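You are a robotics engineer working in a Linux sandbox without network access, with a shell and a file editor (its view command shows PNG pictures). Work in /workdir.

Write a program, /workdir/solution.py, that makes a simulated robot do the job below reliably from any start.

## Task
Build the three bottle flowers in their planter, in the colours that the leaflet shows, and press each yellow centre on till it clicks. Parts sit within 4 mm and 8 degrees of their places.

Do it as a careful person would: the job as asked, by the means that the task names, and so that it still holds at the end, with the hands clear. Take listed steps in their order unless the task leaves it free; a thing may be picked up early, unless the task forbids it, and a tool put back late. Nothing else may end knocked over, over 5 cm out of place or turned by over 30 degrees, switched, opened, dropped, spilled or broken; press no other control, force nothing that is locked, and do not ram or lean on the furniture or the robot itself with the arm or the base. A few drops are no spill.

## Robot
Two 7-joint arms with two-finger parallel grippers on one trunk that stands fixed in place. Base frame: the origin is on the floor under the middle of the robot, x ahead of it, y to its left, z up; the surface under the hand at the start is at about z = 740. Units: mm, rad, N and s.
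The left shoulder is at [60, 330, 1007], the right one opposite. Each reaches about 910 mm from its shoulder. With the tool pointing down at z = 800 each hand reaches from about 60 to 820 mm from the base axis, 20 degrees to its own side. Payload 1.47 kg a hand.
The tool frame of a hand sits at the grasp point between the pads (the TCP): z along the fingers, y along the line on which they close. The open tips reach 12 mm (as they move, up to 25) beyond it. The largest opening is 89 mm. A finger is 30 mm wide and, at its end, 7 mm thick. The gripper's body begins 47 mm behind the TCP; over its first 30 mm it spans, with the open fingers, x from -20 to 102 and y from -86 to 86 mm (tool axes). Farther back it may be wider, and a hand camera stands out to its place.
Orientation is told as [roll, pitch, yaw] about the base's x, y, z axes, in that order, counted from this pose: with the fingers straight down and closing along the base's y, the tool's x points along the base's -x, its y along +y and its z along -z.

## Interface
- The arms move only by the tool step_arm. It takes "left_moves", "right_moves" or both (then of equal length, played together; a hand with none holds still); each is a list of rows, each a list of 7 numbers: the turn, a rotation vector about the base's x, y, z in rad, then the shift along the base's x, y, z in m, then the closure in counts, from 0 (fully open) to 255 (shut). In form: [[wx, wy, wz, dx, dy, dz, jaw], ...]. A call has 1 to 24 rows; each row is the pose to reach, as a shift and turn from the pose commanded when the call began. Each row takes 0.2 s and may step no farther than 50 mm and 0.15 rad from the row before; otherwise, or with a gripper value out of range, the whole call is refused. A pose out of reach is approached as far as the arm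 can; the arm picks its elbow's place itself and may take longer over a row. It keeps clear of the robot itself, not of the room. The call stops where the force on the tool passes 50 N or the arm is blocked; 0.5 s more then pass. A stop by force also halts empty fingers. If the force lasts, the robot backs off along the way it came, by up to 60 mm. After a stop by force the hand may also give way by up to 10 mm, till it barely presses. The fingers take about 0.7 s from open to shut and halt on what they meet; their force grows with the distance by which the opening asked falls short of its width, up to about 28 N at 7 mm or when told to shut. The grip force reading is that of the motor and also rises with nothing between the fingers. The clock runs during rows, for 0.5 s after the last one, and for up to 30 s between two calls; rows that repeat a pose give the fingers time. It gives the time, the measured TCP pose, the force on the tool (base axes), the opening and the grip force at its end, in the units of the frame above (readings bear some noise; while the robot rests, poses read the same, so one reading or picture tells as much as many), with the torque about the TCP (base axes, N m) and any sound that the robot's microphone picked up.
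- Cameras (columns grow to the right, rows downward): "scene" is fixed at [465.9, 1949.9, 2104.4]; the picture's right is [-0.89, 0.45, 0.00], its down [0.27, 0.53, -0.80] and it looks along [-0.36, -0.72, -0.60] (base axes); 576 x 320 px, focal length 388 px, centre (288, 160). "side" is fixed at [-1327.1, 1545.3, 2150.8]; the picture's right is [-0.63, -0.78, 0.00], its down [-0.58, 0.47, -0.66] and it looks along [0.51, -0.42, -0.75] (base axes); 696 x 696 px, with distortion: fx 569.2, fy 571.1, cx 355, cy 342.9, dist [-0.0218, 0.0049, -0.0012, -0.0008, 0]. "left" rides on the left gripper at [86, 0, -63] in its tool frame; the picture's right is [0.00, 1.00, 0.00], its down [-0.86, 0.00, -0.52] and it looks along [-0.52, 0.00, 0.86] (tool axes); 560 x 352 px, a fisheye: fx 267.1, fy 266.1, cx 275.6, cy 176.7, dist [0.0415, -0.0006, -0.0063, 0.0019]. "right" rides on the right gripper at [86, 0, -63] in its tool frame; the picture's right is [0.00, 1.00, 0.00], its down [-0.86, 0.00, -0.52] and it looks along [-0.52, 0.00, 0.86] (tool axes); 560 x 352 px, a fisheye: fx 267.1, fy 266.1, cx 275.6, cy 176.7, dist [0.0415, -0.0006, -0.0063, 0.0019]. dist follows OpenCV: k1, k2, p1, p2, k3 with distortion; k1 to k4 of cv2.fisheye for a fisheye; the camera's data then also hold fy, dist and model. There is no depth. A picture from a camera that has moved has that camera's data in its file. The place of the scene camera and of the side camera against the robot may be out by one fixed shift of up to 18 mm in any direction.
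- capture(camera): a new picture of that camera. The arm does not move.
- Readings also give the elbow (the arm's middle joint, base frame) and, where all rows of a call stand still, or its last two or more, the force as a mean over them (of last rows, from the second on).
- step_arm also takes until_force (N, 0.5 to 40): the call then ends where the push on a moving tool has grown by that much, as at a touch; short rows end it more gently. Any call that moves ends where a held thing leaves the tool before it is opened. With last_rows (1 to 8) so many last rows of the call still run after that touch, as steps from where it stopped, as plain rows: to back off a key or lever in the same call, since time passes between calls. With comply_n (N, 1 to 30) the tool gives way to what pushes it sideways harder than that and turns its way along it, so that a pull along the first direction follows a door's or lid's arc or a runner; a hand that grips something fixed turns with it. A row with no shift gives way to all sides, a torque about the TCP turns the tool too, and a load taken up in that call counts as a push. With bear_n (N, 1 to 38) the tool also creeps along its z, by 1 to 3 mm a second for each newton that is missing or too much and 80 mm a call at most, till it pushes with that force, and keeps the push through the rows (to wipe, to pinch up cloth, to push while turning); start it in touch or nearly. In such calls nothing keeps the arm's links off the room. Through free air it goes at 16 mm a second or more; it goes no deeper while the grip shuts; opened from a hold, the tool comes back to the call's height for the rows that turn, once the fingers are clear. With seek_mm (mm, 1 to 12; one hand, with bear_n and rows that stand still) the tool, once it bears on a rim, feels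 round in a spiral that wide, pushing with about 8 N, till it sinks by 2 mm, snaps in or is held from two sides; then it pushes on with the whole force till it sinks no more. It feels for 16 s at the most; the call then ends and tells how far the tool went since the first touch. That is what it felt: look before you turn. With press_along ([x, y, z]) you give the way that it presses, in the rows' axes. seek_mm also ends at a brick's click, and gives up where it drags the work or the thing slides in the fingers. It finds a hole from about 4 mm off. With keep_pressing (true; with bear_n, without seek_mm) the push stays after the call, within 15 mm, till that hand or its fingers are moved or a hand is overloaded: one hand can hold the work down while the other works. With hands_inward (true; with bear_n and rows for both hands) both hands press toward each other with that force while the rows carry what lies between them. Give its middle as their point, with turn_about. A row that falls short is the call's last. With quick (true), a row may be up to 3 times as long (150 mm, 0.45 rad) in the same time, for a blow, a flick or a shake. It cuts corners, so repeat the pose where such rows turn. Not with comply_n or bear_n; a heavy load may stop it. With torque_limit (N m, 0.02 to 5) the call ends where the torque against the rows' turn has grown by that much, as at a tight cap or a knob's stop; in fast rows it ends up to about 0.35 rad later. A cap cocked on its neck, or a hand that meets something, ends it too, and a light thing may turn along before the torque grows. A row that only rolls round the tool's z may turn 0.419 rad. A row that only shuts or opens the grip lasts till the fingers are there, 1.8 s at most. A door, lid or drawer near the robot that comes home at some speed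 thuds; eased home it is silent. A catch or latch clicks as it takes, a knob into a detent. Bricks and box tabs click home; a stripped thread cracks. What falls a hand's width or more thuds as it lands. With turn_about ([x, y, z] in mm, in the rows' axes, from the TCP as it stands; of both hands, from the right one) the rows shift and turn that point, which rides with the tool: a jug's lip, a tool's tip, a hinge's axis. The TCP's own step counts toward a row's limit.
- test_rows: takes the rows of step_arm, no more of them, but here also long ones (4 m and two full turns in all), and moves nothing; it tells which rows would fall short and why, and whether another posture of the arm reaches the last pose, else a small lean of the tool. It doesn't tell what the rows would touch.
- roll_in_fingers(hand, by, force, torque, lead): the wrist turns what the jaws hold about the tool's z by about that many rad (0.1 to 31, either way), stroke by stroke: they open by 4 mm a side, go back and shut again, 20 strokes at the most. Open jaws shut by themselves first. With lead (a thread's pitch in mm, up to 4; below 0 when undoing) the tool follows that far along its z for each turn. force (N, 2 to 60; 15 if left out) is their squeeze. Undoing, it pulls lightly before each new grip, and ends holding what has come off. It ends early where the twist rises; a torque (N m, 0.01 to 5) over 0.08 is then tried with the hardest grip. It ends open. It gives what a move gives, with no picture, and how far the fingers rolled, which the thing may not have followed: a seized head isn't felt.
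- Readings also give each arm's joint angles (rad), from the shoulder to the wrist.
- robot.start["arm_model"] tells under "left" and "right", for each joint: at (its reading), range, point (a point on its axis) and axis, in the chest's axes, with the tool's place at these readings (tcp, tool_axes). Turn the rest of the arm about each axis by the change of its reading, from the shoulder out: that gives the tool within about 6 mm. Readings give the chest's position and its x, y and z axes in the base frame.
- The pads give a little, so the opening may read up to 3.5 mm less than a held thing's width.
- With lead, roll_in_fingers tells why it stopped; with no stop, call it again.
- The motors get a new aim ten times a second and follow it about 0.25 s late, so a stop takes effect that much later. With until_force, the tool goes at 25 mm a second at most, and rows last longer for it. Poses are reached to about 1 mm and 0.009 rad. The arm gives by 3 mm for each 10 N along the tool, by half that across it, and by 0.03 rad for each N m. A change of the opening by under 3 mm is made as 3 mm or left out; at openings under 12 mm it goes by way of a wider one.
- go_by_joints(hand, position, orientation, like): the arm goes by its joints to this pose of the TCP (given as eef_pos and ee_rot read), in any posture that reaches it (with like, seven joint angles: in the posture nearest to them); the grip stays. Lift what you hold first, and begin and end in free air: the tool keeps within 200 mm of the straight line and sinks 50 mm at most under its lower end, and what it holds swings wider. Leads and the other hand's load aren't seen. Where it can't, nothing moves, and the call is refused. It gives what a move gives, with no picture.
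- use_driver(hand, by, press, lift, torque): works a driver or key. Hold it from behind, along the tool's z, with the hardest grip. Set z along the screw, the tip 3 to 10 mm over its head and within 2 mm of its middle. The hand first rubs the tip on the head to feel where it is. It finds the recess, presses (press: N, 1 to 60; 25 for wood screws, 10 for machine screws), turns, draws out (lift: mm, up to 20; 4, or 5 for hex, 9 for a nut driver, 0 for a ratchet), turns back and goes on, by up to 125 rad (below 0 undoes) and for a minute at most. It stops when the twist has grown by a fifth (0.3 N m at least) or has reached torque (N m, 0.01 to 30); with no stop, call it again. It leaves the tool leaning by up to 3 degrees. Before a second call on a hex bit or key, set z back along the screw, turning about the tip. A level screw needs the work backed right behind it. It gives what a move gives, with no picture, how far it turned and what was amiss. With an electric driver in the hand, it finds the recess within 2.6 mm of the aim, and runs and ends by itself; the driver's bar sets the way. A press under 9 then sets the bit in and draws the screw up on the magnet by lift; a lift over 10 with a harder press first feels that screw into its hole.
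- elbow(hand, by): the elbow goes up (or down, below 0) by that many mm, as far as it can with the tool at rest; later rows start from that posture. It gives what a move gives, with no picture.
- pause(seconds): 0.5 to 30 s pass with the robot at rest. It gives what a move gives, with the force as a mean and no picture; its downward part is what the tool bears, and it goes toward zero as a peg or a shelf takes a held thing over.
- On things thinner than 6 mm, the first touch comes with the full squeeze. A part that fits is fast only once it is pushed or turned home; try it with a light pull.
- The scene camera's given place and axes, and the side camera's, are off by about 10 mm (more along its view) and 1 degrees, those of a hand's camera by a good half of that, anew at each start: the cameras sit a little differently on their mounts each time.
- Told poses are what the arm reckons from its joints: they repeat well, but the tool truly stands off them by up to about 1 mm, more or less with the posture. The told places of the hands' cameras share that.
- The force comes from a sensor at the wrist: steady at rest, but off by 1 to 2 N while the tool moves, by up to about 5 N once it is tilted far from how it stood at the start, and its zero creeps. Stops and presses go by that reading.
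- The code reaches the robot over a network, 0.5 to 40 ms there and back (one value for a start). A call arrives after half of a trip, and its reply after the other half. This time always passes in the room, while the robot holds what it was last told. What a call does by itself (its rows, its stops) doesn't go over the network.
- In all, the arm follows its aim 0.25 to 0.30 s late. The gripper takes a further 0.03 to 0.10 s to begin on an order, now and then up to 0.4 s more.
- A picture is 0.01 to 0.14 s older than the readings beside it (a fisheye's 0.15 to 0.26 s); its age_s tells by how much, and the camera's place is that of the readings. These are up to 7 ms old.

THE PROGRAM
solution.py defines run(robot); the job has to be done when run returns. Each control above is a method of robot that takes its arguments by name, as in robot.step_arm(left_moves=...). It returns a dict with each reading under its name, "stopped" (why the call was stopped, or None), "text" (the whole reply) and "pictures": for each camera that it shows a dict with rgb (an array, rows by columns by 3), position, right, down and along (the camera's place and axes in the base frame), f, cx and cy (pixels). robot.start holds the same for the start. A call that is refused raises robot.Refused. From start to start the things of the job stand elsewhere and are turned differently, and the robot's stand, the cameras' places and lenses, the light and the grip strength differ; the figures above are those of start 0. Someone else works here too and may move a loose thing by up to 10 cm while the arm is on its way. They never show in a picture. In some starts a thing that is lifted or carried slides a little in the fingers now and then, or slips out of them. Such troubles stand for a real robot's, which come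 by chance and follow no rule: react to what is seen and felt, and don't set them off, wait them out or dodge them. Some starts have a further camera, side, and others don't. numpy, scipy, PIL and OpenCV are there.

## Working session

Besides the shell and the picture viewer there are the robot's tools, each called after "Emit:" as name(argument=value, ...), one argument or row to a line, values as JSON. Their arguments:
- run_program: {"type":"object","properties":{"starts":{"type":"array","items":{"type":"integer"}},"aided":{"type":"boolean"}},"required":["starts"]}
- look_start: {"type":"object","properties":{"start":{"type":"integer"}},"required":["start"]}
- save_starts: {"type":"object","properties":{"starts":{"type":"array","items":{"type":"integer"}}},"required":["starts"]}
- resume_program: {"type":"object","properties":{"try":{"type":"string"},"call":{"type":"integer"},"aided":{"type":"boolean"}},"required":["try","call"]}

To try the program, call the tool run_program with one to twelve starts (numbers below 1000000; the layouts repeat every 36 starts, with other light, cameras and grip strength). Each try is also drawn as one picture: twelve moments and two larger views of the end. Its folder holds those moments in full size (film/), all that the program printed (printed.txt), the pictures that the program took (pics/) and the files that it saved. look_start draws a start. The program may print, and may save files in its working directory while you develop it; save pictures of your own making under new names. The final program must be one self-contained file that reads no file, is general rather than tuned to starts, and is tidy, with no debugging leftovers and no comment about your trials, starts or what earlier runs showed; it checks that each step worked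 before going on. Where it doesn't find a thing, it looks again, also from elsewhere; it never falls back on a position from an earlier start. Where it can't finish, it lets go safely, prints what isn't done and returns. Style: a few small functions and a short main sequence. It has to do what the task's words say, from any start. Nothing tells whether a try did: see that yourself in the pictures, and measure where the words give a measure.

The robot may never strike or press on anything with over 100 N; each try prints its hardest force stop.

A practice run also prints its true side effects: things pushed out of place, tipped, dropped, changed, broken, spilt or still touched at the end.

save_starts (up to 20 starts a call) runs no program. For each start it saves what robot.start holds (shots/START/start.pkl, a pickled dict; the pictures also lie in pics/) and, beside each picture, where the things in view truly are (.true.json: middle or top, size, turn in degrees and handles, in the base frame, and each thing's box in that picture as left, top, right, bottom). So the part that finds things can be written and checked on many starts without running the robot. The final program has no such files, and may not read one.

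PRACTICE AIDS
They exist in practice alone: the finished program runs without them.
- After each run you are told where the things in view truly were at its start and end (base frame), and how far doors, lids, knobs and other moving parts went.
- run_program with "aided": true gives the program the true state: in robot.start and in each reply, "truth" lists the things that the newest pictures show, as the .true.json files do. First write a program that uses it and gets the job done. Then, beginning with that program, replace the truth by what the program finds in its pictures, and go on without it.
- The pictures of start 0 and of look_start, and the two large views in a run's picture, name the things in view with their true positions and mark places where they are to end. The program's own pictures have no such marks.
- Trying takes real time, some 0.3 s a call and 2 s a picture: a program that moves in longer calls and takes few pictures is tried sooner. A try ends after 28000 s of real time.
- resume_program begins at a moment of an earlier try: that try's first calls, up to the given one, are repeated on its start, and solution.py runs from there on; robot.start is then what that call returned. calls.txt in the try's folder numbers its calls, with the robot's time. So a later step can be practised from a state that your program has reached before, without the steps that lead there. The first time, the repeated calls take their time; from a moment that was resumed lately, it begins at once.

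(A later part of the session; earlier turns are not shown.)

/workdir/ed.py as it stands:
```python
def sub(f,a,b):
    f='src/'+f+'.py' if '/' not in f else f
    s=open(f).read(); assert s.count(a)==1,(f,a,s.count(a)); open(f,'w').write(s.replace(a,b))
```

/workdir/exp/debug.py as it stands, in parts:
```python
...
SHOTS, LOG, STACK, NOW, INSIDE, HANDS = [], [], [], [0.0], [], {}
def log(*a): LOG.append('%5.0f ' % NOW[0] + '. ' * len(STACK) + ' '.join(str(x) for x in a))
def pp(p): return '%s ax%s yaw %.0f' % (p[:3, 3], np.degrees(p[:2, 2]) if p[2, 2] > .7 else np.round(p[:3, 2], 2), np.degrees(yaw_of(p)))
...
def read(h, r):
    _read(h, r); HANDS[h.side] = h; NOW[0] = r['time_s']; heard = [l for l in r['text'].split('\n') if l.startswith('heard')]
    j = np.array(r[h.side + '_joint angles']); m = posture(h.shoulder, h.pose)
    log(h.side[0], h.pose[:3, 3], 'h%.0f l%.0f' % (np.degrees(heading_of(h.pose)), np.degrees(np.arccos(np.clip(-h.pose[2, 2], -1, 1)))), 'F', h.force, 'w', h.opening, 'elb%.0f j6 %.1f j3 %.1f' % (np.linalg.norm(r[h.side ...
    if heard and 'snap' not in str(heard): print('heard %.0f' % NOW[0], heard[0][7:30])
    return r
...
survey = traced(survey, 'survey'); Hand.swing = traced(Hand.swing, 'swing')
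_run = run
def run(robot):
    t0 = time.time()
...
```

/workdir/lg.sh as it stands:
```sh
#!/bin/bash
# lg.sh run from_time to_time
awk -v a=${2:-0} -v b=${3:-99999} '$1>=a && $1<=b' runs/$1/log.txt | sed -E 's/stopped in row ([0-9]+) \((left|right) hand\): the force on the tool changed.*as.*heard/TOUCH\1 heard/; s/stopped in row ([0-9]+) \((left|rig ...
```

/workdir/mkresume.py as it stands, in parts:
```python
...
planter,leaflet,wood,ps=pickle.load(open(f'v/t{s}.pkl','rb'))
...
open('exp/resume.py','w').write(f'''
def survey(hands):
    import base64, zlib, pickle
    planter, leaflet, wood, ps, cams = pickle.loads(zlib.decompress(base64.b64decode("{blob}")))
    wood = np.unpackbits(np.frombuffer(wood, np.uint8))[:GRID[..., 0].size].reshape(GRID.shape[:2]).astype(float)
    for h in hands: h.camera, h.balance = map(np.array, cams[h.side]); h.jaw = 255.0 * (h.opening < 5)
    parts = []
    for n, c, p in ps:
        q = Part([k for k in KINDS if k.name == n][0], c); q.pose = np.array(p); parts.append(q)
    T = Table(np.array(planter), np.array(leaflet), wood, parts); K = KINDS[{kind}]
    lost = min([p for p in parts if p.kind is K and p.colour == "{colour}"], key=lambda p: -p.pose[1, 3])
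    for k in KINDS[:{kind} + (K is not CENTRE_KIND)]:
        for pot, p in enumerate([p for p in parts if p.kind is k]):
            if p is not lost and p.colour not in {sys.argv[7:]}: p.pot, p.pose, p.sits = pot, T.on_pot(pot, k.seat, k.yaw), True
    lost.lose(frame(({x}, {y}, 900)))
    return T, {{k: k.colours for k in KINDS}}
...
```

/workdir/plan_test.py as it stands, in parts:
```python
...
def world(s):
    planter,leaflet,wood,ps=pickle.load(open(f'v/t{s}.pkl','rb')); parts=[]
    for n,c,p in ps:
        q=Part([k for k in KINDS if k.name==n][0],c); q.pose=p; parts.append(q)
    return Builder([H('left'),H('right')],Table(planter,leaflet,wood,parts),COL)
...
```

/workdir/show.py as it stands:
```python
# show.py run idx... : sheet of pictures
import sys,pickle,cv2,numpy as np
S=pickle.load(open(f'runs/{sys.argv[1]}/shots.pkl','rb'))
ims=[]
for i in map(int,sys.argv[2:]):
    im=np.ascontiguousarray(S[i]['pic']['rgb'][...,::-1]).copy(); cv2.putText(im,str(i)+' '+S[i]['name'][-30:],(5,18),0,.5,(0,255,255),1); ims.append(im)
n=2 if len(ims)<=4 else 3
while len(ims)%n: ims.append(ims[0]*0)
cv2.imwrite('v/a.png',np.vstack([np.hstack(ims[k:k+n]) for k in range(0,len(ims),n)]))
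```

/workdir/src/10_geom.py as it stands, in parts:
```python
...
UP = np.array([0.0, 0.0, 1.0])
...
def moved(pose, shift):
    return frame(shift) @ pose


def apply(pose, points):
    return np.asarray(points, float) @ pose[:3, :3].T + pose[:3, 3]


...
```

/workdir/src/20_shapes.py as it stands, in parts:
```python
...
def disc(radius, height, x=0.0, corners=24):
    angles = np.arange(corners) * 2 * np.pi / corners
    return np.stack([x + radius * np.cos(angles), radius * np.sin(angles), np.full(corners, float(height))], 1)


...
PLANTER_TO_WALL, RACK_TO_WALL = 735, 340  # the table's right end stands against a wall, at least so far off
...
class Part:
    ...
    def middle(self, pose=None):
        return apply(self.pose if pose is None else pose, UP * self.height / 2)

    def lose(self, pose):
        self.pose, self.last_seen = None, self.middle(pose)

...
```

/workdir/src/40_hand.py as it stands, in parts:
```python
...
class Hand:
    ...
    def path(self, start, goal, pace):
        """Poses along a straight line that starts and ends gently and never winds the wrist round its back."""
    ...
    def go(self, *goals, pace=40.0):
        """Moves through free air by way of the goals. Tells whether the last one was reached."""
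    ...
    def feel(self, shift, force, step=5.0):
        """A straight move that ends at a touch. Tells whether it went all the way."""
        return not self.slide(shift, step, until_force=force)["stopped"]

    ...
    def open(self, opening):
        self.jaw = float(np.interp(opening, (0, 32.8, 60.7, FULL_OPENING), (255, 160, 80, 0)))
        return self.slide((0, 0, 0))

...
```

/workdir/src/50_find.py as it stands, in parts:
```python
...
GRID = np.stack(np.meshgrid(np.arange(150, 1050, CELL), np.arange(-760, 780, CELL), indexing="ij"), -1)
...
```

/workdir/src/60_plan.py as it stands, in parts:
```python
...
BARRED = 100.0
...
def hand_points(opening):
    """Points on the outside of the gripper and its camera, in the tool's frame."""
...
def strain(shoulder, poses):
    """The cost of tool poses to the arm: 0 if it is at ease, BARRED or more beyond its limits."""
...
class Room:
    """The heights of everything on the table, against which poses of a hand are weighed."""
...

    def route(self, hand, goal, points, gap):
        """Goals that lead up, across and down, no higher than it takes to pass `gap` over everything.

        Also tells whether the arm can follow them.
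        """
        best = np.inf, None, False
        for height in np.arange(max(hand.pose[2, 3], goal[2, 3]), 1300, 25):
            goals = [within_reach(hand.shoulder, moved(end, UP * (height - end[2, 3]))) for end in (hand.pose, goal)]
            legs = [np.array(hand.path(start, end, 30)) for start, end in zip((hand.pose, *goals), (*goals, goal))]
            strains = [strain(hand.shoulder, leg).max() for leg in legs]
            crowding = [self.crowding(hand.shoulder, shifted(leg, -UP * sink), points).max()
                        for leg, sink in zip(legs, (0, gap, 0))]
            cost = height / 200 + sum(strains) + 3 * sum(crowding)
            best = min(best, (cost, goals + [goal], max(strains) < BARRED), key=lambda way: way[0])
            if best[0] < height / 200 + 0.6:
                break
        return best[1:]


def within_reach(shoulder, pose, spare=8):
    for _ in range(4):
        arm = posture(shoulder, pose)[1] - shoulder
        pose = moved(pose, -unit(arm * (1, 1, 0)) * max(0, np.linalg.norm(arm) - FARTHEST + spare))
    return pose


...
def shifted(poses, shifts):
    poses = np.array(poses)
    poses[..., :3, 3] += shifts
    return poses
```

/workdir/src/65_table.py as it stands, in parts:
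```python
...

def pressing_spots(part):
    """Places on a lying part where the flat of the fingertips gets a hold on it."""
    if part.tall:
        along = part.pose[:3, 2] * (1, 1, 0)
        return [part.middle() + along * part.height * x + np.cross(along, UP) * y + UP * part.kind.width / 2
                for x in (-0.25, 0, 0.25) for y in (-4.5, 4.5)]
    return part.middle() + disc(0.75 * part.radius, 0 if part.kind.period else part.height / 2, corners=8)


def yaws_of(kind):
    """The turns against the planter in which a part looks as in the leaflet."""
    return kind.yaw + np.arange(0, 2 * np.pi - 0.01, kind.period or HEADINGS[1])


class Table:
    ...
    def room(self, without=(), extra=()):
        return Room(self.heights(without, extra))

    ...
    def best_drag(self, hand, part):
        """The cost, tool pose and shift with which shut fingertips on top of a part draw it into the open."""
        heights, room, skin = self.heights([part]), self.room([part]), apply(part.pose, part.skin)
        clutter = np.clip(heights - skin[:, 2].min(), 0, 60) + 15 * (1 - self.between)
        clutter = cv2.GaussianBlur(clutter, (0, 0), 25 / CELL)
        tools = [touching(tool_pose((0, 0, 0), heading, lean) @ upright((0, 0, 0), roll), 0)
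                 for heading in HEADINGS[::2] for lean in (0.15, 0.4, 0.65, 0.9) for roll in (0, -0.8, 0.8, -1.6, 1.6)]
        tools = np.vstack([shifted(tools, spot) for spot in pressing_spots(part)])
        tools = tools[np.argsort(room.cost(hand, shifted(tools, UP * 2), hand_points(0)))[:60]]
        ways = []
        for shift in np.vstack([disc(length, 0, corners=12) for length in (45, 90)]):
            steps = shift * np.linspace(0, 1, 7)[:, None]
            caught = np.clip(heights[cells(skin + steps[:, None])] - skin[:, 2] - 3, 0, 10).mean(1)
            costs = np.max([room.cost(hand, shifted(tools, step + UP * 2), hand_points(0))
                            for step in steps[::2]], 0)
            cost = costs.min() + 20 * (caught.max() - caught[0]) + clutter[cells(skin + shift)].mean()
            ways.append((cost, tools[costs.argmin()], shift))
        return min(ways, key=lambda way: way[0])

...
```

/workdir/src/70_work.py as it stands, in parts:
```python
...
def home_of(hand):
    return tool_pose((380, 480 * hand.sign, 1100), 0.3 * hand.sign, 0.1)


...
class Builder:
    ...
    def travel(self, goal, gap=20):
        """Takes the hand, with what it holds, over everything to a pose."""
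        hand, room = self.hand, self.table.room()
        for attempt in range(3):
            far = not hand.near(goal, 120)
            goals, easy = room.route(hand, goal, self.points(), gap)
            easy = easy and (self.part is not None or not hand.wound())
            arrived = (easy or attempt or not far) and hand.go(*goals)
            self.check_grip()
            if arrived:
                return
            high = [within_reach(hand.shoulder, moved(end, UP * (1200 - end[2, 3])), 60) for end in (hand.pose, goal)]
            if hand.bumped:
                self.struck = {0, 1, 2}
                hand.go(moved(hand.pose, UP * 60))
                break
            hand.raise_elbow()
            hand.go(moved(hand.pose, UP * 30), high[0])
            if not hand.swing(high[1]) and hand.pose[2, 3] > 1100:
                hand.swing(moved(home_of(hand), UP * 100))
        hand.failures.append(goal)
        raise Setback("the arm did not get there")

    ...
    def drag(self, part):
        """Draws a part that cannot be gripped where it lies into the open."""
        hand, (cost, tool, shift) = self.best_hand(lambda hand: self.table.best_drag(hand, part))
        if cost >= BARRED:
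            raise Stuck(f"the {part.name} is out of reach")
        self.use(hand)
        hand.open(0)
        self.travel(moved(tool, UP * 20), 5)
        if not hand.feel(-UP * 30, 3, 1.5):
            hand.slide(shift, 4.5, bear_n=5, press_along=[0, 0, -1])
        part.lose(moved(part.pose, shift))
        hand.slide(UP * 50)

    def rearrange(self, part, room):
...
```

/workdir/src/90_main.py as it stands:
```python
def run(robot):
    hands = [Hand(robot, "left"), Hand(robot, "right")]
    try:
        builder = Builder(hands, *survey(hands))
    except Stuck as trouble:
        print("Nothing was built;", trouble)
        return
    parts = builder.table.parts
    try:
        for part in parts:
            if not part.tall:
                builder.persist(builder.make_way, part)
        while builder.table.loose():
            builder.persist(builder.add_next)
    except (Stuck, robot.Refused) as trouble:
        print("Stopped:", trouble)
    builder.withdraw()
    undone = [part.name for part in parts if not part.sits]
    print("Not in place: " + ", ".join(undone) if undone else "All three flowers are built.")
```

View /workdir/runs/029_start134/film.png

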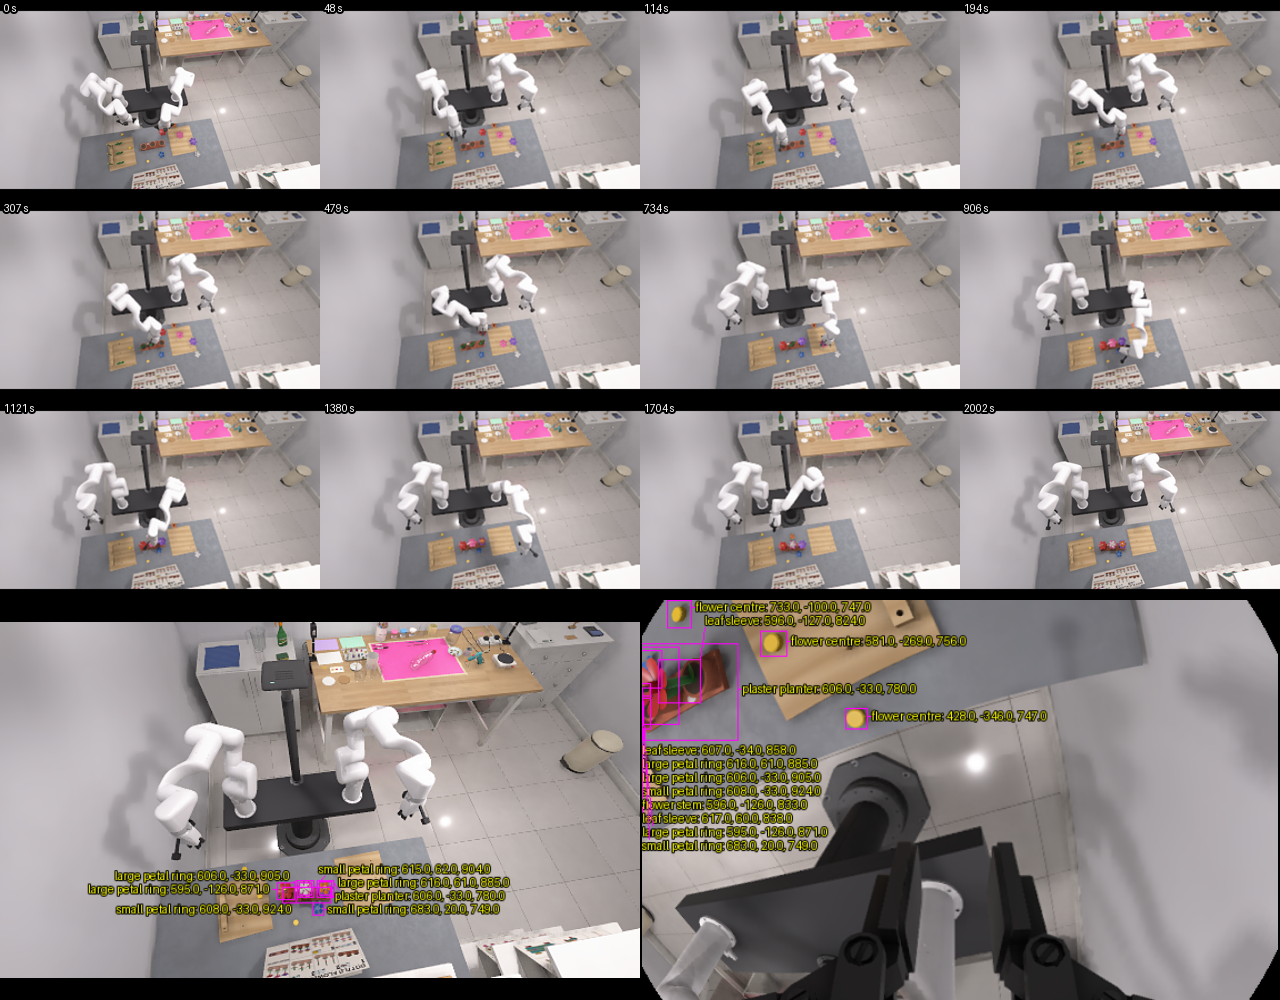

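```bash
cd /workdir && python3 - <<'P'
from ed import sub
s=open('src/60_plan.py').read()
a=s.index("    def route(self"); b=s.index("def within_reach")
s=s[:a]+'''    def route(self, hand, goal, points, gap):
        """Goals that lead up, across and down, no higher than it takes to pass `gap` over everything.

        Also tells whether the arm can follow them easily. There are no goals if every way would hit something.
        """
        best = np.inf, [], False
        for height in np.arange(max(hand.pose[2, 3], goal[2, 3]), 1300, 25):
            goals = [within_reach(hand.shoulder, moved(end, UP * (level - end[2, 3])))
                     for end, level in ((hand.pose, height), (goal, height), (goal, min(height, goal[2, 3] + 130)))]
            legs = [np.array(hand.path(start, end, 30)) for start, end in zip((hand.pose, *goals), (*goals, goal))]
            legs[2:] = [np.vstack(legs[2:])]
            strains = [strain(hand.shoulder, leg).max() for leg in legs]
            crowding = [self.crowding(hand.shoulder, shifted(leg, -UP * sink), points).max()
                        for leg, sink in zip(legs, (0, gap, 0))]
            cost = height / 200 + sum(strains) + 3 * sum(crowding)
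            if cost < best[0] and max(crowding[1:]) < BARRED:
                best = cost, goals + [goal], max(strains) < BARRED
            if best[0] < height / 200 + 0.6:
                break
        return best[1:]


'''+s[b:]
open('src/60_plan.py','w').write(s)
sub('70_work','''            arrived = (easy or attempt or not far) and hand.go(*goals)
''','''            arrived = goals and (easy or attempt or not far) and hand.go(*goals)
''')
sub('70_work','''            if hand.bumped:
                self.struck = {0, 1, 2}
                hand.go(moved(hand.pose, UP * 60))
                break
''','''            if hand.bumped:
                self.struck = {0, 1, 2}
                hand.go(moved(hand.pose, UP * 60))
                break
''')
sub('65_table','''    return part.middle() + disc(0.75 * part.radius, 0 if part.kind.period else part.height / 2, corners=8)
''','''    if part.kind.period:
        petals = disc(0.65 * part.radius, part.height / 2, corners=round(2 * np.pi / part.kind.period))
        return [part.middle() + UP * part.height / 2, *apply(part.pose, petals)]
    return part.middle() + disc(0.6 * part.radius, part.height / 2, corners=8)
''')
sub('70_work','''        if not hand.feel(-UP * 30, 3, 1.5):''','''        if not hand.feel(-UP * 40, 3, 1.8):''')
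d=open('exp/debug.py').read()
if 'NOROUTE' not in d:
    d=d.replace("_run = run\n","""_route = Room.route
def route(r, h, goal, points, gap):
    g, e = _route(r, h, goal, points, gap)
    if not g: log('NOROUTE', pp(goal), r.crowding(h.shoulder, goal[None], points), r.crowding(h.shoulder, shifted(goal[None], -UP * gap), points)); print('NOROUTE %.0f' % NOW[0], '/'.join(STACK))
    return g, e
Room.route = route
_run = run
""")
    open('exp/debug.py','w').write(d)
P
sed -n '/def travel/,/def easiest/p' src/70_work.py; python3 t28.py; awk 'length>120 {print FILENAME": "FNR}' src/*.py
```

```text
    def travel(self, goal, gap=20):
        """Takes the hand, with what it holds, over everything to a pose."""
        hand, room = self.hand, self.table.room()
        for attempt in range(3):
            far = not hand.near(goal, 120)
            goals, easy = room.route(hand, goal, self.points(), gap)
            easy = easy and (self.part is not None or not hand.wound())
            arrived = goals and (easy or attempt or not far) and hand.go(*goals)
            self.check_grip()
            if arrived:
                return
            high = [within_reach(hand.shoulder, moved(end, UP * (1200 - end[2, 3])), 60) for end in (hand.pose, goal)]
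            if hand.bumped:
                self.struck = {0, 1, 2}
                hand.go(moved(hand.pose, UP * 60))
                break
            hand.raise_elbow()
            hand.go(moved(hand.pose, UP * 30), high[0])
            if not hand.swing(high[1]) and hand.pose[2, 3] > 1100:
                hand.swing(moved(home_of(hand), UP * 100))
        hand.failures.append(goal)
        raise Setback("the arm did not get there")

    def easiest(self, poses, prices):
put 100.0 grasp 100.0 drag 13.6 left [668.58  39.25 770.94] [-0.3  -0.52 -0.8 ] [ 0. 90.  0.] 8s
put 200.0 grasp 106.8 drag 2.3 right [465.23 194.91 779.02] [ 0.61  0.   -0.8 ] [-38.97 -22.5    0.  ] 9s
[555.3   54.93 930.37]
[555.66  55.21 930.22]
put 0.3 grasp 0.3 drag 0.0 left [569.08  61.91 972.98] [ 0.12 -0.09 -0.99] [ -0. -90.   0.] 8s
```

```bash
cd /workdir && python3 - <<'P'
from ed import sub
sub('65_table','''        wall = max(planter[1, 3] - PLANTER_TO_WALL, stems[:, 1].mean() - RACK_TO_WALL, GRID[0, 0, 1])
''','''        wall = np.clip(max(planter[1, 3] - PLANTER_TO_WALL, stems[:, 1].mean() - RACK_TO_WALL), GRID[0, 0, 1], -600)
''')
sub('70_work','''        self.travel(moved(tool, UP * 20), 5)
        if not hand.feel(-UP * 40, 3, 1.8):''','''        self.travel(moved(tool, UP * 30), 5)
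        if not hand.feel(-UP * 48, 3, 2.2):''')
P
cat > thome.py <<'P'
__name__='x'; exec(open('plan_test.py').read())
for s in [int(f[3:-4]) for f in sorted(glob.glob('v/t*.pkl'))]:
    B=world(s); R=B.table.room(); w=GRID[0,(B.table.ground[0]>1500),1].max()
    print(s,w,[float(R.crowding(h.shoulder,home_of(h)[None],hand_points(89))[0].round(1)) for h in B.hands],end='; ')
P
python3 thome.py; echo
for a in "134 3 blue 624 -11 white orange" "135 4 yellow 476 222" "137 3 blue 551 55"; do set -- $a; python3 mkresume.py 028 $a; sed "s/^def survey(/def survey_$1(/" exp/resume.py > v/res_$1.py; done
cat v/res_134.py v/res_135.py v/res_137.py > exp/resume.py; cat >> exp/resume.py <<'P'
def survey(hands):
    t = hands[0].reply['time_s']
    return (survey_134 if t < 820 else survey_137 if t < 875 else survey_135)(hands)
P
./mk.sh src/90_main.py exp/resume.py exp/debug.py
```

```text
111 -732.5 [0.0, 0.0]; 116 -760.0 [0.0, 0.0]; 118 -760.0 [0.0, 0.0]; 119 -760.0 [0.0, 0.0]; 120 -760.0 [0.0, 0.0]; 121 -685.0 [0.0, 0.0]; 122 -680.0 [0.0, 0.0]; 123 -760.0 [0.0, 0.0]; 124 -690.0 [0.0, 0.0]; 125 -760.0 [0.0, 0.0]; 126 -760.0 [0.0, 0.0]; 127 -697.5 [0.0, 0.0]; 130 -610.0 [0.0, 0.0]; 131 -635.0 [0.0, 0.0]; 133 -760.0 [0.0, 0.0]; 134 -760.0 [0.0, 0.0]; 135 -612.5 [0.0, 0.0]; 137 -665.0 [0.0, 0.0]; 37 -685.0 [0.0, 0.0]; 38 -685.0 [0.0, 0.0]; 40 -757.5 [0.0, 0.0]; 41 -760.0 [0.0, 0.0]; 42 -742.5 [0.0, 0.0]; 43 -687.5 [0.0, 0.0]; 44 -760.0 [0.0, 0.0]; 45 -740.0 [0.0, 0.0]; 46 -760.0 [0.0, 0.0]; 48 -760.0 [0.0, 0.0]; 49 -685.0 [0.0, 0.0]; 51 -760.0 [0.0, 0.0]; 52 -685.0 [0.0, 0.0]; 53 -760.0 [0.0, 0.0]; 55 -700.0 [0.0, 0.0]; 
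1903 solution.py
```

Emit:
resume_program(
  try="028_start134",
  call=434,
)

```text
start 134: the program ran to its end; ended at 2136 s after 533 calls; force stops 0; side effects: none; picture: runs/030_start134/film.png
truly, at the start (base frame, mm): plaster planter middle [590.0, -32.0, 780.0], turned -88.0 degrees; flower stem middle [539.0, -457.0, 826.0], turned -85.0 degrees; leaf sleeve middle [525.0, -376.0, 787.0], turned -85.0 degrees; large petal ring middle [617.0, 395.0, 758.0], turned -169.0 degrees; small petal ring middle [412.0, 230.0, 749.0], turned -158.0 degrees; flower stem middle [624.0, -449.0, 826.0], turned -85.0 degrees; leaf sleeve middle [616.0, -368.0, 787.0], turned -85.0 degrees; large petal ring middle [527.0, 271.0, 758.0], turned -130.0 degrees; small petal ring middle [745.0, 410.0, 749.0], turned 74.0 degrees; flower stem middle [708.0, -442.0, 826.0], turned -85.0 degrees; leaf sleeve middle [708.0, -360.0, 787.0], turned -85.0 degrees; large petal ring middle [467.0, 92.0, 749.0], turned -148.0 degrees; small petal ring middle [691.0, 43.0, 749.0], turned -164.0 degrees; flower centre middle [733.0, -100.0, 747.0], turned -30.0 degrees; flower centre middle [428.0, -346.0, 747.0], turned 156.0 degrees; flower centre middle [581.0, -270.0, 756.0], turned -137.0 degrees
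truly, at the end (base frame, mm): plaster planter middle [590.0, -32.0, 780.0], turned -88.0 degrees; flower stem middle [590.0, -32.0, 867.0], turned -50.0 degrees; leaf sleeve middle [591.0, -33.0, 858.0], turned -64.0 degrees; large petal ring middle [587.0, 63.0, 885.0], turned 153.0 degrees; small petal ring middle [586.0, 62.0, 904.0], turned -128.0 degrees; flower stem middle [587.0, 62.0, 847.0], turned -72.0 degrees; leaf sleeve middle [593.0, -127.0, 824.0], turned -62.0 degrees; large petal ring middle [590.0, -32.0, 905.0], turned -149.0 degrees; small petal ring middle [592.0, -32.0, 924.0], turned 13.0 degrees; flower stem middle [593.0, -126.0, 833.0], turned -82.0 degrees; leaf sleeve middle [587.0, 61.0, 838.0], turned -63.0 degrees; large petal ring middle [593.0, -126.0, 871.0], turned -88.0 degrees; small petal ring middle [649.0, 20.0, 750.0], turned 104.0 degrees; flower centre middle [733.0, -100.0, 747.0], turned -30.0 degrees; flower centre middle [428.0, -346.0, 747.0], turned 156.0 degrees; flower centre middle [581.0, -269.0, 756.0], turned -137.0 degrees
Going on after a setback: the blue small ring had to be set right first
Going on after a setback: the blue small ring had to be set right first
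Going on after a setback: the blue small ring had to be set right first
Going on after a setback: the blue small ring had to be set right first
Going on after a setback: the blue small ring had to be set right first
Going on after a setback: the blue small ring had to be set right first
Going on after a setback: the blue small ring had to be set right first
Going on after a setback: the blue small ring had to be set right first
Going on after a setback: the blue small ring had to be set right first
Going on after a setback: the blue small ring had to be set right first
Going on after a setback: the blue small ring had to be set right first
Going on after a setback: the blue small ring had to be set right first
Going on after a setback: the blue small ring had to be set right first
Going on after a setback: the blue small ring had to be set right first
Going on after a setback: the blue small ring had to be set right first
Stopped: too many setbacks
Not in place: blue small ring, yellow centre, yellow centre, yellow centre
real 2321 cpu 427 pics 107
```

Emit:
resume_program(
  try="028_start135",
  call=488,
)

```text
start 135: the program ran to its end; ended at 1859 s after 471 calls; force stops 0; side effects: none; picture: runs/031_start135/film.png
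truly, at the start (base frame, mm): plaster planter middle [541.0, 124.0, 780.0], turned -86.0 degrees; flower stem middle [455.0, -295.0, 826.0], turned -90.0 degrees; leaf sleeve middle [448.0, -213.0, 787.0], turned -90.0 degrees; large petal ring middle [572.0, 324.0, 758.0], turned 108.0 degrees; small petal ring middle [575.0, 573.0, 749.0], turned 30.0 degrees; flower stem middle [540.0, -295.0, 826.0], turned -90.0 degrees; leaf sleeve middle [540.0, -213.0, 787.0], turned -90.0 degrees; large petal ring middle [425.0, 593.0, 749.0], turned 41.0 degrees; small petal ring middle [645.0, 196.0, 749.0], turned -148.0 degrees; flower stem middle [625.0, -295.0, 826.0], turned -90.0 degrees; leaf sleeve middle [632.0, -213.0, 787.0], turned -90.0 degrees; large petal ring middle [690.0, 503.0, 756.0], turned 42.0 degrees; small petal ring middle [673.0, 387.0, 758.0], turned -174.0 degrees; flower centre middle [423.0, 102.0, 747.0], turned -136.0 degrees; flower centre middle [725.0, -184.0, 747.0], turned -118.0 degrees; flower centre middle [364.0, -234.0, 747.0], turned -27.0 degrees
truly, at the end (base frame, mm): plaster planter middle [540.0, 124.0, 780.0], turned -86.0 degrees; flower stem middle [541.0, 124.0, 867.0], turned -75.0 degrees; leaf sleeve middle [534.0, 217.0, 838.0], turned -61.0 degrees; large petal ring middle [534.0, 218.0, 885.0], turned 94.0 degrees; small petal ring middle [536.0, 218.0, 904.0], turned 17.0 degrees; flower stem middle [548.0, 31.0, 833.0], turned -95.0 degrees; leaf sleeve middle [548.0, 30.0, 824.0], turned -60.0 degrees; large petal ring middle [541.0, 124.0, 905.0], turned 34.0 degrees; small petal ring middle [540.0, 122.0, 924.0], turned -128.0 degrees; leaf sleeve middle [541.0, 123.0, 858.0], turned -61.0 degrees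; large petal ring middle [548.0, 31.0, 871.0], turned 35.0 degrees; small petal ring middle [547.0, 32.0, 890.0], turned 160.0 degrees; flower centre middle [535.0, 218.0, 921.0], turned -82.0 degrees; flower centre middle [548.0, 31.0, 907.0], turned -28.0 degrees; flower first parts board middle [540.0, 407.0, 750.0], turned -92.0 degrees
Going on after a setback: the yellow centre had to be set right first
Going on after a setback: the yellow centre had to be set right first
Going on after a setback: the yellow centre had to be set right first
Going on after a setback: no room to grip the yellow centre
Going on after a setback: the yellow centre had to be set right first
Going on after a setback: the yellow centre had to be set right first
Going on after a setback: the yellow centre had to be set right first
Going on after a setback: the yellow centre is not where it was
All three flowers are built.
real 1554 cpu 211 pics 82
```

Emit:
resume_program(
  try="028_start137",
  call=485,
)

```text
start 137: the program ran to its end; ended at 1133 s after 154 calls; force stops 0; side effects: none; picture: runs/032_start137/film.png
truly, at the start (base frame, mm): plaster planter middle [563.0, 70.0, 780.0], turned -96.0 degrees; flower stem middle [522.0, -338.0, 826.0], turned -89.0 degrees; leaf sleeve middle [514.0, -256.0, 787.0], turned -89.0 degrees; large petal ring middle [855.0, 341.0, 749.0], turned -15.0 degrees; small petal ring middle [455.0, 82.0, 749.0], turned 76.0 degrees; flower stem middle [607.0, -336.0, 826.0], turned -89.0 degrees; leaf sleeve middle [606.0, -254.0, 787.0], turned -89.0 degrees; large petal ring middle [471.0, 443.0, 758.0], turned -126.0 degrees; small petal ring middle [428.0, 299.0, 749.0], turned -91.0 degrees; flower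 stem middle [692.0, -334.0, 826.0], turned -89.0 degrees; leaf sleeve middle [698.0, -252.0, 787.0], turned -89.0 degrees; large petal ring middle [611.0, 456.0, 758.0], turned -96.0 degrees; small petal ring middle [697.0, 269.0, 758.0], turned 78.0 degrees; flower centre middle [517.0, -501.0, 747.0], turned -134.0 degrees; flower centre middle [695.0, -421.0, 747.0], turned -163.0 degrees; flower centre middle [739.0, 150.0, 747.0], turned -69.0 degrees
truly, at the end (base frame, mm): plaster planter middle [564.0, 70.0, 780.0], turned -96.0 degrees; flower stem middle [554.0, -23.0, 833.0], turned -82.0 degrees; leaf sleeve middle [574.0, 163.0, 838.0], turned -71.0 degrees; large petal ring middle [573.0, 164.0, 885.0], turned -97.0 degrees; small petal ring middle [574.0, 166.0, 904.0], turned 78.0 degrees; flower stem middle [573.0, 164.0, 847.0], turned -38.0 degrees; leaf sleeve middle [554.0, -24.0, 824.0], turned -70.0 degrees; large petal ring middle [564.0, 70.0, 905.0], turned -156.0 degrees; small petal ring middle [562.0, 69.0, 924.0], turned -138.0 degrees; flower stem middle [563.0, 70.0, 867.0], turned -50.0 degrees; leaf sleeve middle [564.0, 69.0, 858.0], turned -70.0 degrees; large petal ring middle [554.0, -23.0, 871.0], turned -155.0 degrees; small petal ring middle [555.0, -21.0, 890.0], turned 78.0 degrees; flower centre middle [554.0, -23.0, 907.0], turned -134.0 degrees; flower centre middle [563.0, 70.0, 941.0], turned -126.0 degrees; flower centre middle [573.0, 164.0, 921.0], turned -69.0 degrees
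All three flowers are built.
real 487 cpu 44 pics 34
```

View /workdir/runs/031_start135/film.png

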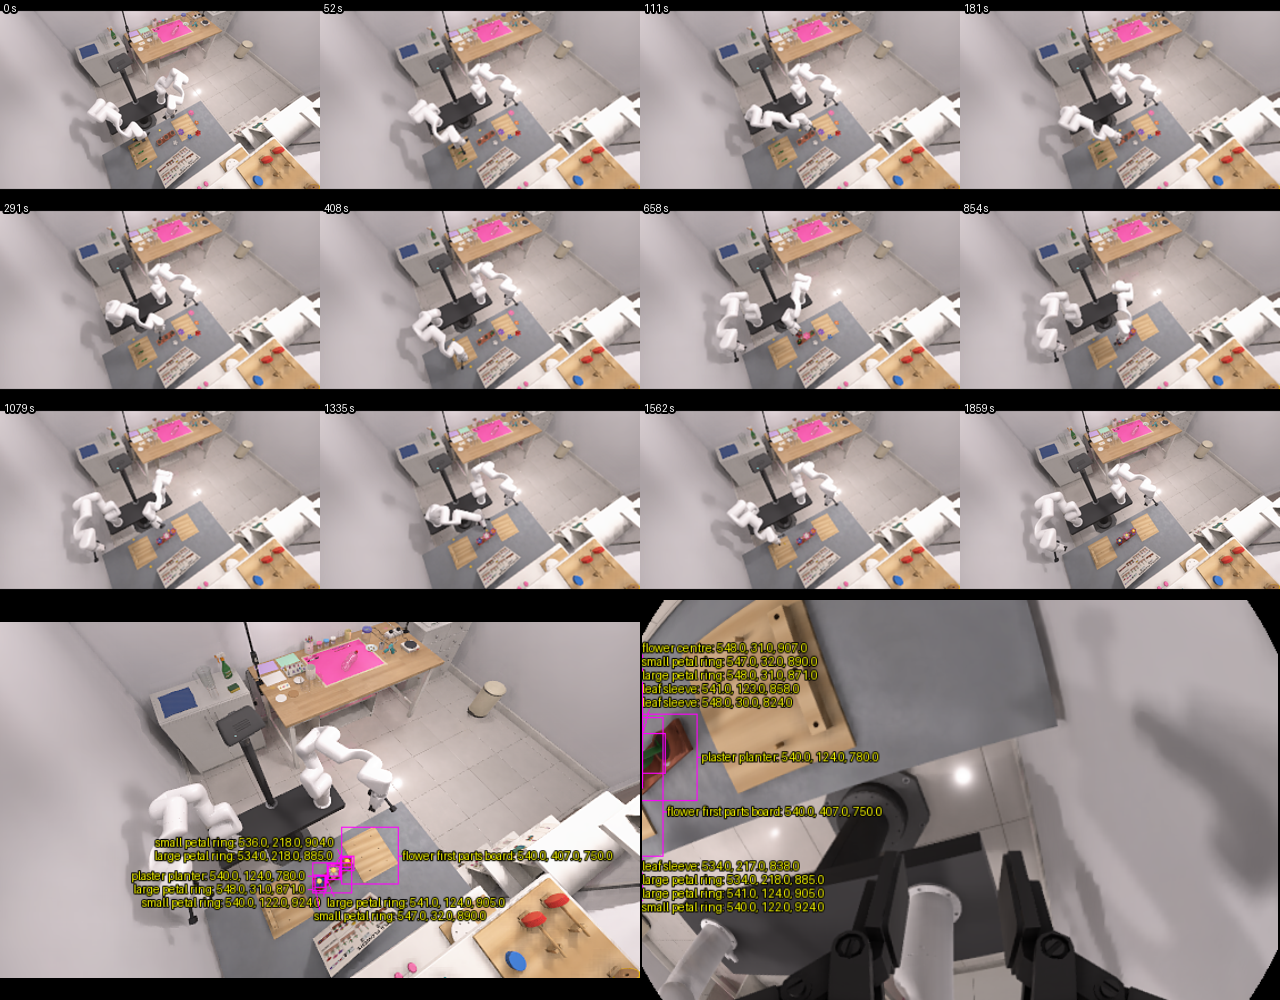

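```bash
cd /workdir; grep -c NOROUTE runs/03[0-2]*/log.txt; ./lg.sh 031_start135 890 1900 | grep -v "pic \| fit \|make_way" | awk '/ drag /{d=1} /SETBACK/{d=0} !/^ *[0-9]+ [lr] / || /TOUCH|heard|stopped/ || (d && /TOUCH/) {print; if(/TOUCH/&&d){getline; print}}' | cut -c1-120 | grep -v "look_for\|add_next\|swing\|search" | head -90; echo; ./lg.sh 030_start134 880 2200 | awk '/ drag /{d=1} /SETBACK/{d=0} d&&/TOUCH/{print; getline; print} /settle .*blue/{l=$0} / drag /{print l}' | cut -c1-110 | head -24
```

```text
runs/030_start134/log.txt:0
runs/031_start135/log.txt:0
runs/032_start137/log.txt:0
 891 survey
 913 settle ['yellow'] [483.3 196.7 743.] ax[-0.6 -2.9] yaw -4 d [0.5 0.2 -2.] share 0.90
 940 settle ['yellow'] [482.7 196.1 743.7] ax[-0.1 -2.6] yaw -5 d [0.3 0.8 -1.3] share 0.64
 940 settle ['yellow'] [482.7 195.5 756.2] ax[-0. 0.1 -1.] yaw 8 d [-0.4 -0.6 -0.7] share 0.64
 940 rearrange yellow centre
 940 drag yellow centre
 983 r [465.7 196.1 775.8] h92 l37 F [0.1 -0.3 0.4] w 0.0 j3 0.3 TOUCH
 986 r [428.6 174.9 761.7] h91 l37 F [2.4 0.6 4.2] w 0.0 j3 0.2 
 989 SETBACK the yellow centre had to be set right first
 1030 settle ['yellow'] [484.9 200. 743.5] ax[-2.7 -3.7] yaw -2 d [0.8 0.3 -1.5] share 0.81
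 1059 settle ['yellow'] [483.2 200.2 744.4] ax[-0.9 -2.9] yaw -1 d [-0. 1.4 -0.6] share 0.73
 1059 settle ['yellow'] [483.1 199.5 756.9] ax[0. 0.1 -1.] yaw -15 d [-1.1 0.4 -0.6] share 0.71
 1059 rearrange yellow centre
 1059 drag yellow centre
 1102 r [466.2 199.9 775.6] h92 l38 F [-0.3 -0.3 0.4] w 0.0 j3 0.2 TOUCH
 1105 r [427. 177. 761.8] h92 l38 F [-0.9 -2.4 3.5] w 0.0 j3 0.2 
 1109 SETBACK the yellow centre had to be set right first
 1153 settle ['yellow'] [487.2 192.8 743.5] ax[-1.9 -1.3] yaw -3 d [0.6 0.2 -1.5] share 0.82
 1182 settle ['yellow'] [486.3 192.6 744.4] ax[-1.1 -2.6] yaw -1 d [0.2 1. -0.6] share 0.77
 1182 settle ['yellow'] [486. 192. 756.9] ax[0. 0.1 -1.] yaw -47 d [-0.8 -0.5 -0.5] share 0.77
 1182 rearrange yellow centre
 1182 drag yellow centre
 1201 l [470.9 182.4 782.] h24 l52 F [-0.3 0.5 0.9] w 0.0 j3 -0.0 TOUCH
 1204 l [431.7 160.6 767.8] h24 l52 F [-3.1 2.9 7.5] w 0.0 j3 0.1 
 1206 SETBACK the yellow centre had to be set right first
 1228 settle ['yellow'] [483.2 191.5 742.8] ax[1.4 -1.3] yaw -2 d [0.3 0.1 -2.2] share 0.87
 1254 settle ['yellow'] [482.3 190.6 743.7] ax[0.8 -0.8] yaw -4 d [0.1 0.3 -1.3] share 0.74
 1254 settle ['yellow'] [482.6 190.4 756.2] ax[-0. 0. -1.] yaw 145 d [-1. -0.8 -0.5] share 0.74
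 1254 rearrange yellow centre
 1254 fetch yellow centre
 1294 settle ['yellow'] [482.5 190.7 743.5] ax[-0.2 -2.2] yaw -7 d [0.3 0.6 -1.5] share 0.77
 1294 settle ['yellow'] [482.5 190.2 755.9] ax[-0. 0. -1.] yaw 26 d [-0. -0.2 -0.3] share 0.77
 1294 SETBACK no room to grip the yellow centre
 1294 SETBACK no room to grip the yellow centre
 1294 SETBACK no room to grip the yellow centre
 1294 rearrange yellow centre
 1294 drag yellow centre
 1332 r [465.7 191.4 775.5] h92 l37 F [0. -0.6 0.6] w 0.0 j3 0.3 TOUCH
 1335 r [425.9 168.3 762.4] h92 l37 F [0. -0.6 -0.2] w 0.0 j3 0.3 
 1338 SETBACK the yellow centre had to be set right first
 1364 settle ['yellow'] [471.2 180. 743.2] ax[-1.2 -1.6] yaw 3 d [2.8 1.7 -1.8] share 0.77
 1395 settle ['yellow'] [470.1 179.6 744.3] ax[1.9 -0.3] yaw 2 d [-0.3 0.3 -0.7] share 0.84
 1395 settle ['yellow'] [470.5 179.5 756.8] ax[-0. 0. -1.] yaw 135 d [-0.5 -0.1 -0.4] share 0.83
 1395 rearrange yellow centre
 1411 fetch yellow centre
 1441 settle ['yellow'] [470.1 178.8 741.9] ax[0.4 -1.5] yaw 4 d [0.2 0.2 -3.1] share 0.85
 1441 settle ['yellow'] [470.2 178.5 754.4] ax[-0. 0. -1.] yaw 56 d [-0.4 -1. -3.9] share 0.85
 1441 grip yellow centre
 1462 settle ['yellow'] [3.7 -0.2 14.3] ax[25.9 0.2] yaw -180 d [-0.2 0.2 0.3] share 0.75
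 1462 put_aside
 1486 r [464.9 -116.5 773.9] h-60 l63 F [0.1 -0.5 1.1] w 26.8 j3 0.3 TOUCH
 1486 let_go
 1489 SETBACK the yellow centre had to be set right first
 1509 r [405.6 -187.9 1125.] h28 l49 F [0.4 -0.4 -0.8] w 40.0 j3 -0.4 stopped in row 2 (right hand): the arm was blocked
 1520 settle ['yellow'] [471. -129.2 762.1] ax[0.5 -0.9 -0.] yaw 29 d [-2.9 5.8 17.1] share 0.92
 1550 settle ['yellow'] [470.9 -129.7 762.1] ax[0.5 -0.9 0.] yaw 25 d [-3.5 6.1 17.1] share 0.89
 1550 settle ['yellow'] [470.8 -129.7 762.2] ax[0.5 -0.9 0.] yaw 30 d [-0.3 -0.6 0.1] share 0.89
 1550 rearrange yellow centre
 1550 fetch yellow centre
 1575 settle ['yellow'] [470.7 -129.8 762.5] ax[0.5 -0.9 -0.] yaw 28 d [-3.3 6.5 17.5] share 0.78
 1575 settle ['yellow'] [470.6 -129.9 762.4] ax[0.5 -0.9 0.] yaw 26 d [-0.3 -0.2 0.3] share 0.78
 1575 grip yellow centre
 1592 settle ['yellow'] [-1. -0.3 20.7] ax[0.8 0. -0.6] yaw -91 d [0.4 0. 2.] share 0.83
 1592 put_aside
 1607 r [600.7 -151.3 775.9] h92 l53 F [0.2 -0.6 0.1] w 26.8 j3 -0.2 TOUCH
 1607 let_go
 1610 SETBACK the yellow centre had to be set right first
 1623 fetch yellow centre 0
 1624 inspect yellow centre
 1635 settle ['yellow'] [363.8 -234.3 742.8] ax[1.7 -0.7] yaw 2 d [-0. 0.1 2.7] share 0.91
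 1635 grip yellow centre
 1644 settle ['yellow'] [-10.5 0.1 29.9] ax[0.3 0. -1.] yaw -167 d [-0.4 0. 0.4] share 0.90
 1644 put_on 0
 1644 bring 0
 1650 settle ['yellow'] [-10.5 0.1 29.8] ax[0.3 0. -1.] yaw -167 d [-0.4 0. 0.3] share 0.64
 1654 settle ['yellow'] [-10.3 0.1 29.6] ax[0.3 0. -1.] yaw -166 d [-0.3 -0. 0.1] share 0.84
 1654 thread 18
 1656 settle ['yellow'] [-10.1 0.1 29.6] ax[0.3 0. -1.] yaw -166 d [-0.1 -0. 0.1] share 0.87
 1661 press
 1668 l [548.8 30.7 931.3] h-14 l18 F [-0.4 0.9 14.6] w 26.8 j3 0.5 heard: snap
 1669 let_go
 1672 sits yellow centre
 1672 settle ['yellow'] [548.4 30.6 902.] ax[-0. -0.] yaw -3 d [-0.1 -0.2 1.] share 0.80
 1680 fetch yellow centre 1
 1681 inspect yellow centre
 1692 settle ['yellow'] [725.4 -184.8 738.8] ax[0.3 2.3] yaw -2 d [-1. -0.5 -3.5] share 0.88
 1692 grip yellow centre
 1701 settle ['yellow'] [-10.1 -0.1 29.9] ax[0.2 0. -1.] yaw -142 d [0.6 -0.2 0.7] share 0.82
 1701 put_on 1
 1701 bring 1

 900 settle ['blue'] [643.8 25. 740.7] ax[13.4 -4.8] yaw 20 d [-0.1 -0.4 -1.3] share 0.79
 1029 l [668.5 39.6 780.8] h-29 l37 F [-0.3 0.9 1.2] w 0.0 j3 0.3 TOUCH
 1034 l [669.2 126.6 764.1] h-29 l37 F [-0.2 -2.3 5.1] w 0.0 j3 0.3 
 1075 settle ['blue'] [645.7 25.8 743.1] ax[12.3 2.] yaw 20 d [0.3 -0. 0.1] share 0.94
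 1103 l [669.7 41.5 778.2] h-28 l37 F [-0.2 0.5 0.4] w 0.0 j3 0.1 TOUCH
 1108 l [670.6 130.8 763.9] h-29 l37 F [-0.3 -1.9 4.5] w 0.0 j3 0.0 
 1146 settle ['blue'] [646. 24.1 743.1] ax[12.3 -2.5] yaw 24 d [0.2 -0.3 0.1] share 0.93
 1173 l [670.2 39.9 778.2] h-28 l37 F [-0.2 0.1 0.8] w 0.0 j3 0.0 TOUCH
 1178 l [670.6 129.3 764.] h-28 l37 F [-0.1 -2.4 5.7] w 0.0 j3 0.0 
 1220 settle ['blue'] [646.1 22.7 742.8] ax[12.1 -1.9] yaw 27 d [0.3 -0.4 -0.4] share 0.91
 1242 l [670.3 38.7 778.2] h-28 l37 F [-0.3 0. 0.7] w 0.0 j3 0.5 TOUCH
 1247 l [670.4 128.3 763.9] h-28 l37 F [0.3 -2.1 4.5] w 0.0 j3 0.5 
 1301 settle ['blue'] [646. 21.7 743.4] ax[11.6 1.8] yaw 29 d [0.5 -0.3 0.1] share 0.89
 1324 l [670.5 39.6 777.1] h-28 l37 F [0. 0.3 1.3] w 0.0 j3 0.7 TOUCH
 1329 l [670.1 128.6 764.1] h-28 l37 F [-0.7 -1.5 4.8] w 0.0 j3 0.6 
 1387 settle ['blue'] [646.1 20.5 743.5] ax[11.7 1.4] yaw 31 d [0.6 -0.4 0.3] share 0.93
 1419 l [669.9 38.4 777.4] h-28 l37 F [-0.1 0.5 1.2] w 0.0 j3 0.0 TOUCH
 1424 l [669.6 127. 764.2] h-29 l37 F [-0.6 -1.9 5.6] w 0.0 j3 0.0 
 1472 settle ['blue'] [646.3 19.9 743.4] ax[11.5 -1.5] yaw 34 d [0.4 -0. 0.7] share 0.92
 1495 l [668.6 38.2 777.5] h-28 l37 F [-0.2 0.6 1.2] w 0.0 j3 0.0 TOUCH
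 1500 l [668.7 126.6 764.1] h-28 l38 F [-0.4 -2.7 5.6] w 0.0 j3 0.0 
 1552 settle ['blue'] [646.6 19.9 742.8] ax[11.4 -0.8] yaw 34 d [0.4 -0.3 -0.2] share 0.88
 1575 l [668.5 38.6 777.] h-28 l37 F [-0.3 0.2 1.2] w 0.0 j3 0.0 TOUCH
 1580 l [668.5 127. 763.8] h-29 l38 F [-1.2 -3. 6.] w 0.0 j3 -0.0 
```

```bash
cd /workdir && python3 - <<'P'
from ed import sub
s=open('src/65_table.py').read()
a=s.index("def pressing_spots"); b=s.index("def yaws_of")
s=s[:a]+'''def pressing_spots(part):
    """Places on a lying part where the flat of the fingertips gets a hold on it; the first, its middle, is best."""
    top = part.middle() + UP * (part.kind.width if part.tall else part.height) / 2
    if part.tall:
        along = part.pose[:3, 2] * (1, 1, 0)
        others = [top + along * part.height * x + np.cross(along, UP) * y for x in (-0.25, 0, 0.25) for y in (-4, 4)]
    elif part.kind.period:
        others = apply(part.pose, disc(0.55 * part.radius, part.height / 2, 0, round(2 * np.pi / part.kind.period)))
    else:
        others = top + disc(0.4 * part.radius, 0, corners=8)
    return np.vstack([top, others])


'''+s[b:]
open('src/65_table.py','w').write(s)
sub('65_table','''        tools = np.vstack([shifted(tools, spot) for spot in pressing_spots(part)])
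        tools = tools[np.argsort(room.cost(hand, shifted(tools, UP * 2), hand_points(0)))[:60]]
        ways = []
''','''        prices = 6.0 * (np.arange(len(tools) * len(pressing_spots(part))) >= len(tools))
        tools = np.vstack([shifted(tools, spot) for spot in pressing_spots(part)])
        likely = np.argsort(room.cost(hand, shifted(tools, UP * 2), hand_points(0), base=prices))[:60]
        tools, prices, ways = tools[likely], prices[likely], []
''')
sub('65_table','''hand_points(0))
                            for step in steps[::2]], 0)''','''hand_points(0), base=prices)
                            for step in steps[::2]], 0)''')
sub('70_work','''        part.lose(moved(part.pose, shift))
''','''        part.lose(moved(part.pose, shift))
        hand.failures.append(tool)  # should the part have stayed, the next try will differ
''')
P
python3 t28.py; sed -n '/def best_drag/,/def fallen_grasps/p' src/65_table.py; awk 'length>120 {print FILENAME": "FNR}' src/*.py; ls runs/031_start135/film | tail -4; ./lg.sh 031_start135 1701 1900 | grep "snap\|sits\|put_on" ; python3 - <<'P'
import cv2,glob
f=sorted(glob.glob('/workdir/runs/031_start135/film/*'));print(f[-3:])
P
python3 show.py 031_start135 78 79 80 81
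```

```text
put 100.0 grasp 100.0 drag 19.5 left [665.84  38.2  771.52] [-0.3  -0.52 -0.8 ] [ 0. 90.  0.] 4s
put 200.0 grasp 106.8 drag 9.2 right [467.4  192.62 779.88] [ 0.77  0.16 -0.62] [-38.97 -22.5    0.  ] 5s
[555.3   54.93 930.37]
[555.66  55.21 930.22]
put 0.3 grasp 0.3 drag 0.0 left [561.03  50.35 972.86] [ 0.15  0.   -0.99] [ -0. -90.   0.] 3s
    def best_drag(self, hand, part):
        """The cost, tool pose and shift with which shut fingertips on top of a part draw it into the open."""
        heights, room, skin = self.heights([part]), self.room([part]), apply(part.pose, part.skin)
        clutter = np.clip(heights - skin[:, 2].min(), 0, 60) + 15 * (1 - self.between)
        clutter = cv2.GaussianBlur(clutter, (0, 0), 25 / CELL)
        tools = [touching(tool_pose((0, 0, 0), heading, lean) @ upright((0, 0, 0), roll), 0)
                 for heading in HEADINGS[::2] for lean in (0.15, 0.4, 0.65, 0.9) for roll in (0, -0.8, 0.8, -1.6, 1.6)]
        prices = 6.0 * (np.arange(len(tools) * len(pressing_spots(part))) >= len(tools))
        tools = np.vstack([shifted(tools, spot) for spot in pressing_spots(part)])
        likely = np.argsort(room.cost(hand, shifted(tools, UP * 2), hand_points(0), base=prices))[:60]
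        tools, prices, ways = tools[likely], prices[likely], []
        for shift in np.vstack([disc(length, 0, corners=12) for length in (45, 90)]):
            steps = shift * np.linspace(0, 1, 7)[:, None]
            caught = np.clip(heights[cells(skin + steps[:, None])] - skin[:, 2] - 3, 0, 10).mean(1)
            costs = np.max([room.cost(hand, shifted(tools, step + UP * 2), hand_points(0), base=prices)
                            for step in steps[::2]], 0)
            cost = costs.min() + 20 * (caught.max() - caught[0]) + clutter[cells(skin + shift)].mean()
            ways.append((cost, tools[costs.argmin()], shift))
        return min(ways, key=lambda way: way[0])

    def fallen_grasps(self, part):
08_1079s.png
09_1335s.png
10_1562s.png
11_1859s.png
 1701 put_on 1
 1726 r [535.8 122.7 962.] h-8 l27 F [0. -0.3 15.6] w 26.4 j3 0.6 heard: snap
 1731 sits yellow centre
 1818 put_on 2
 1845 r [533.4 213.4 943.5] h64 l27 F [-0.3 -0.2 16.2] w 26.4 j3 0.2 heard: snap
 1850 sits yellow centre
['/workdir/runs/031_start135/film/09_1335s.png', '/workdir/runs/031_start135/film/10_1562s.png', '/workdir/runs/031_start135/film/11_1859s.png']
```

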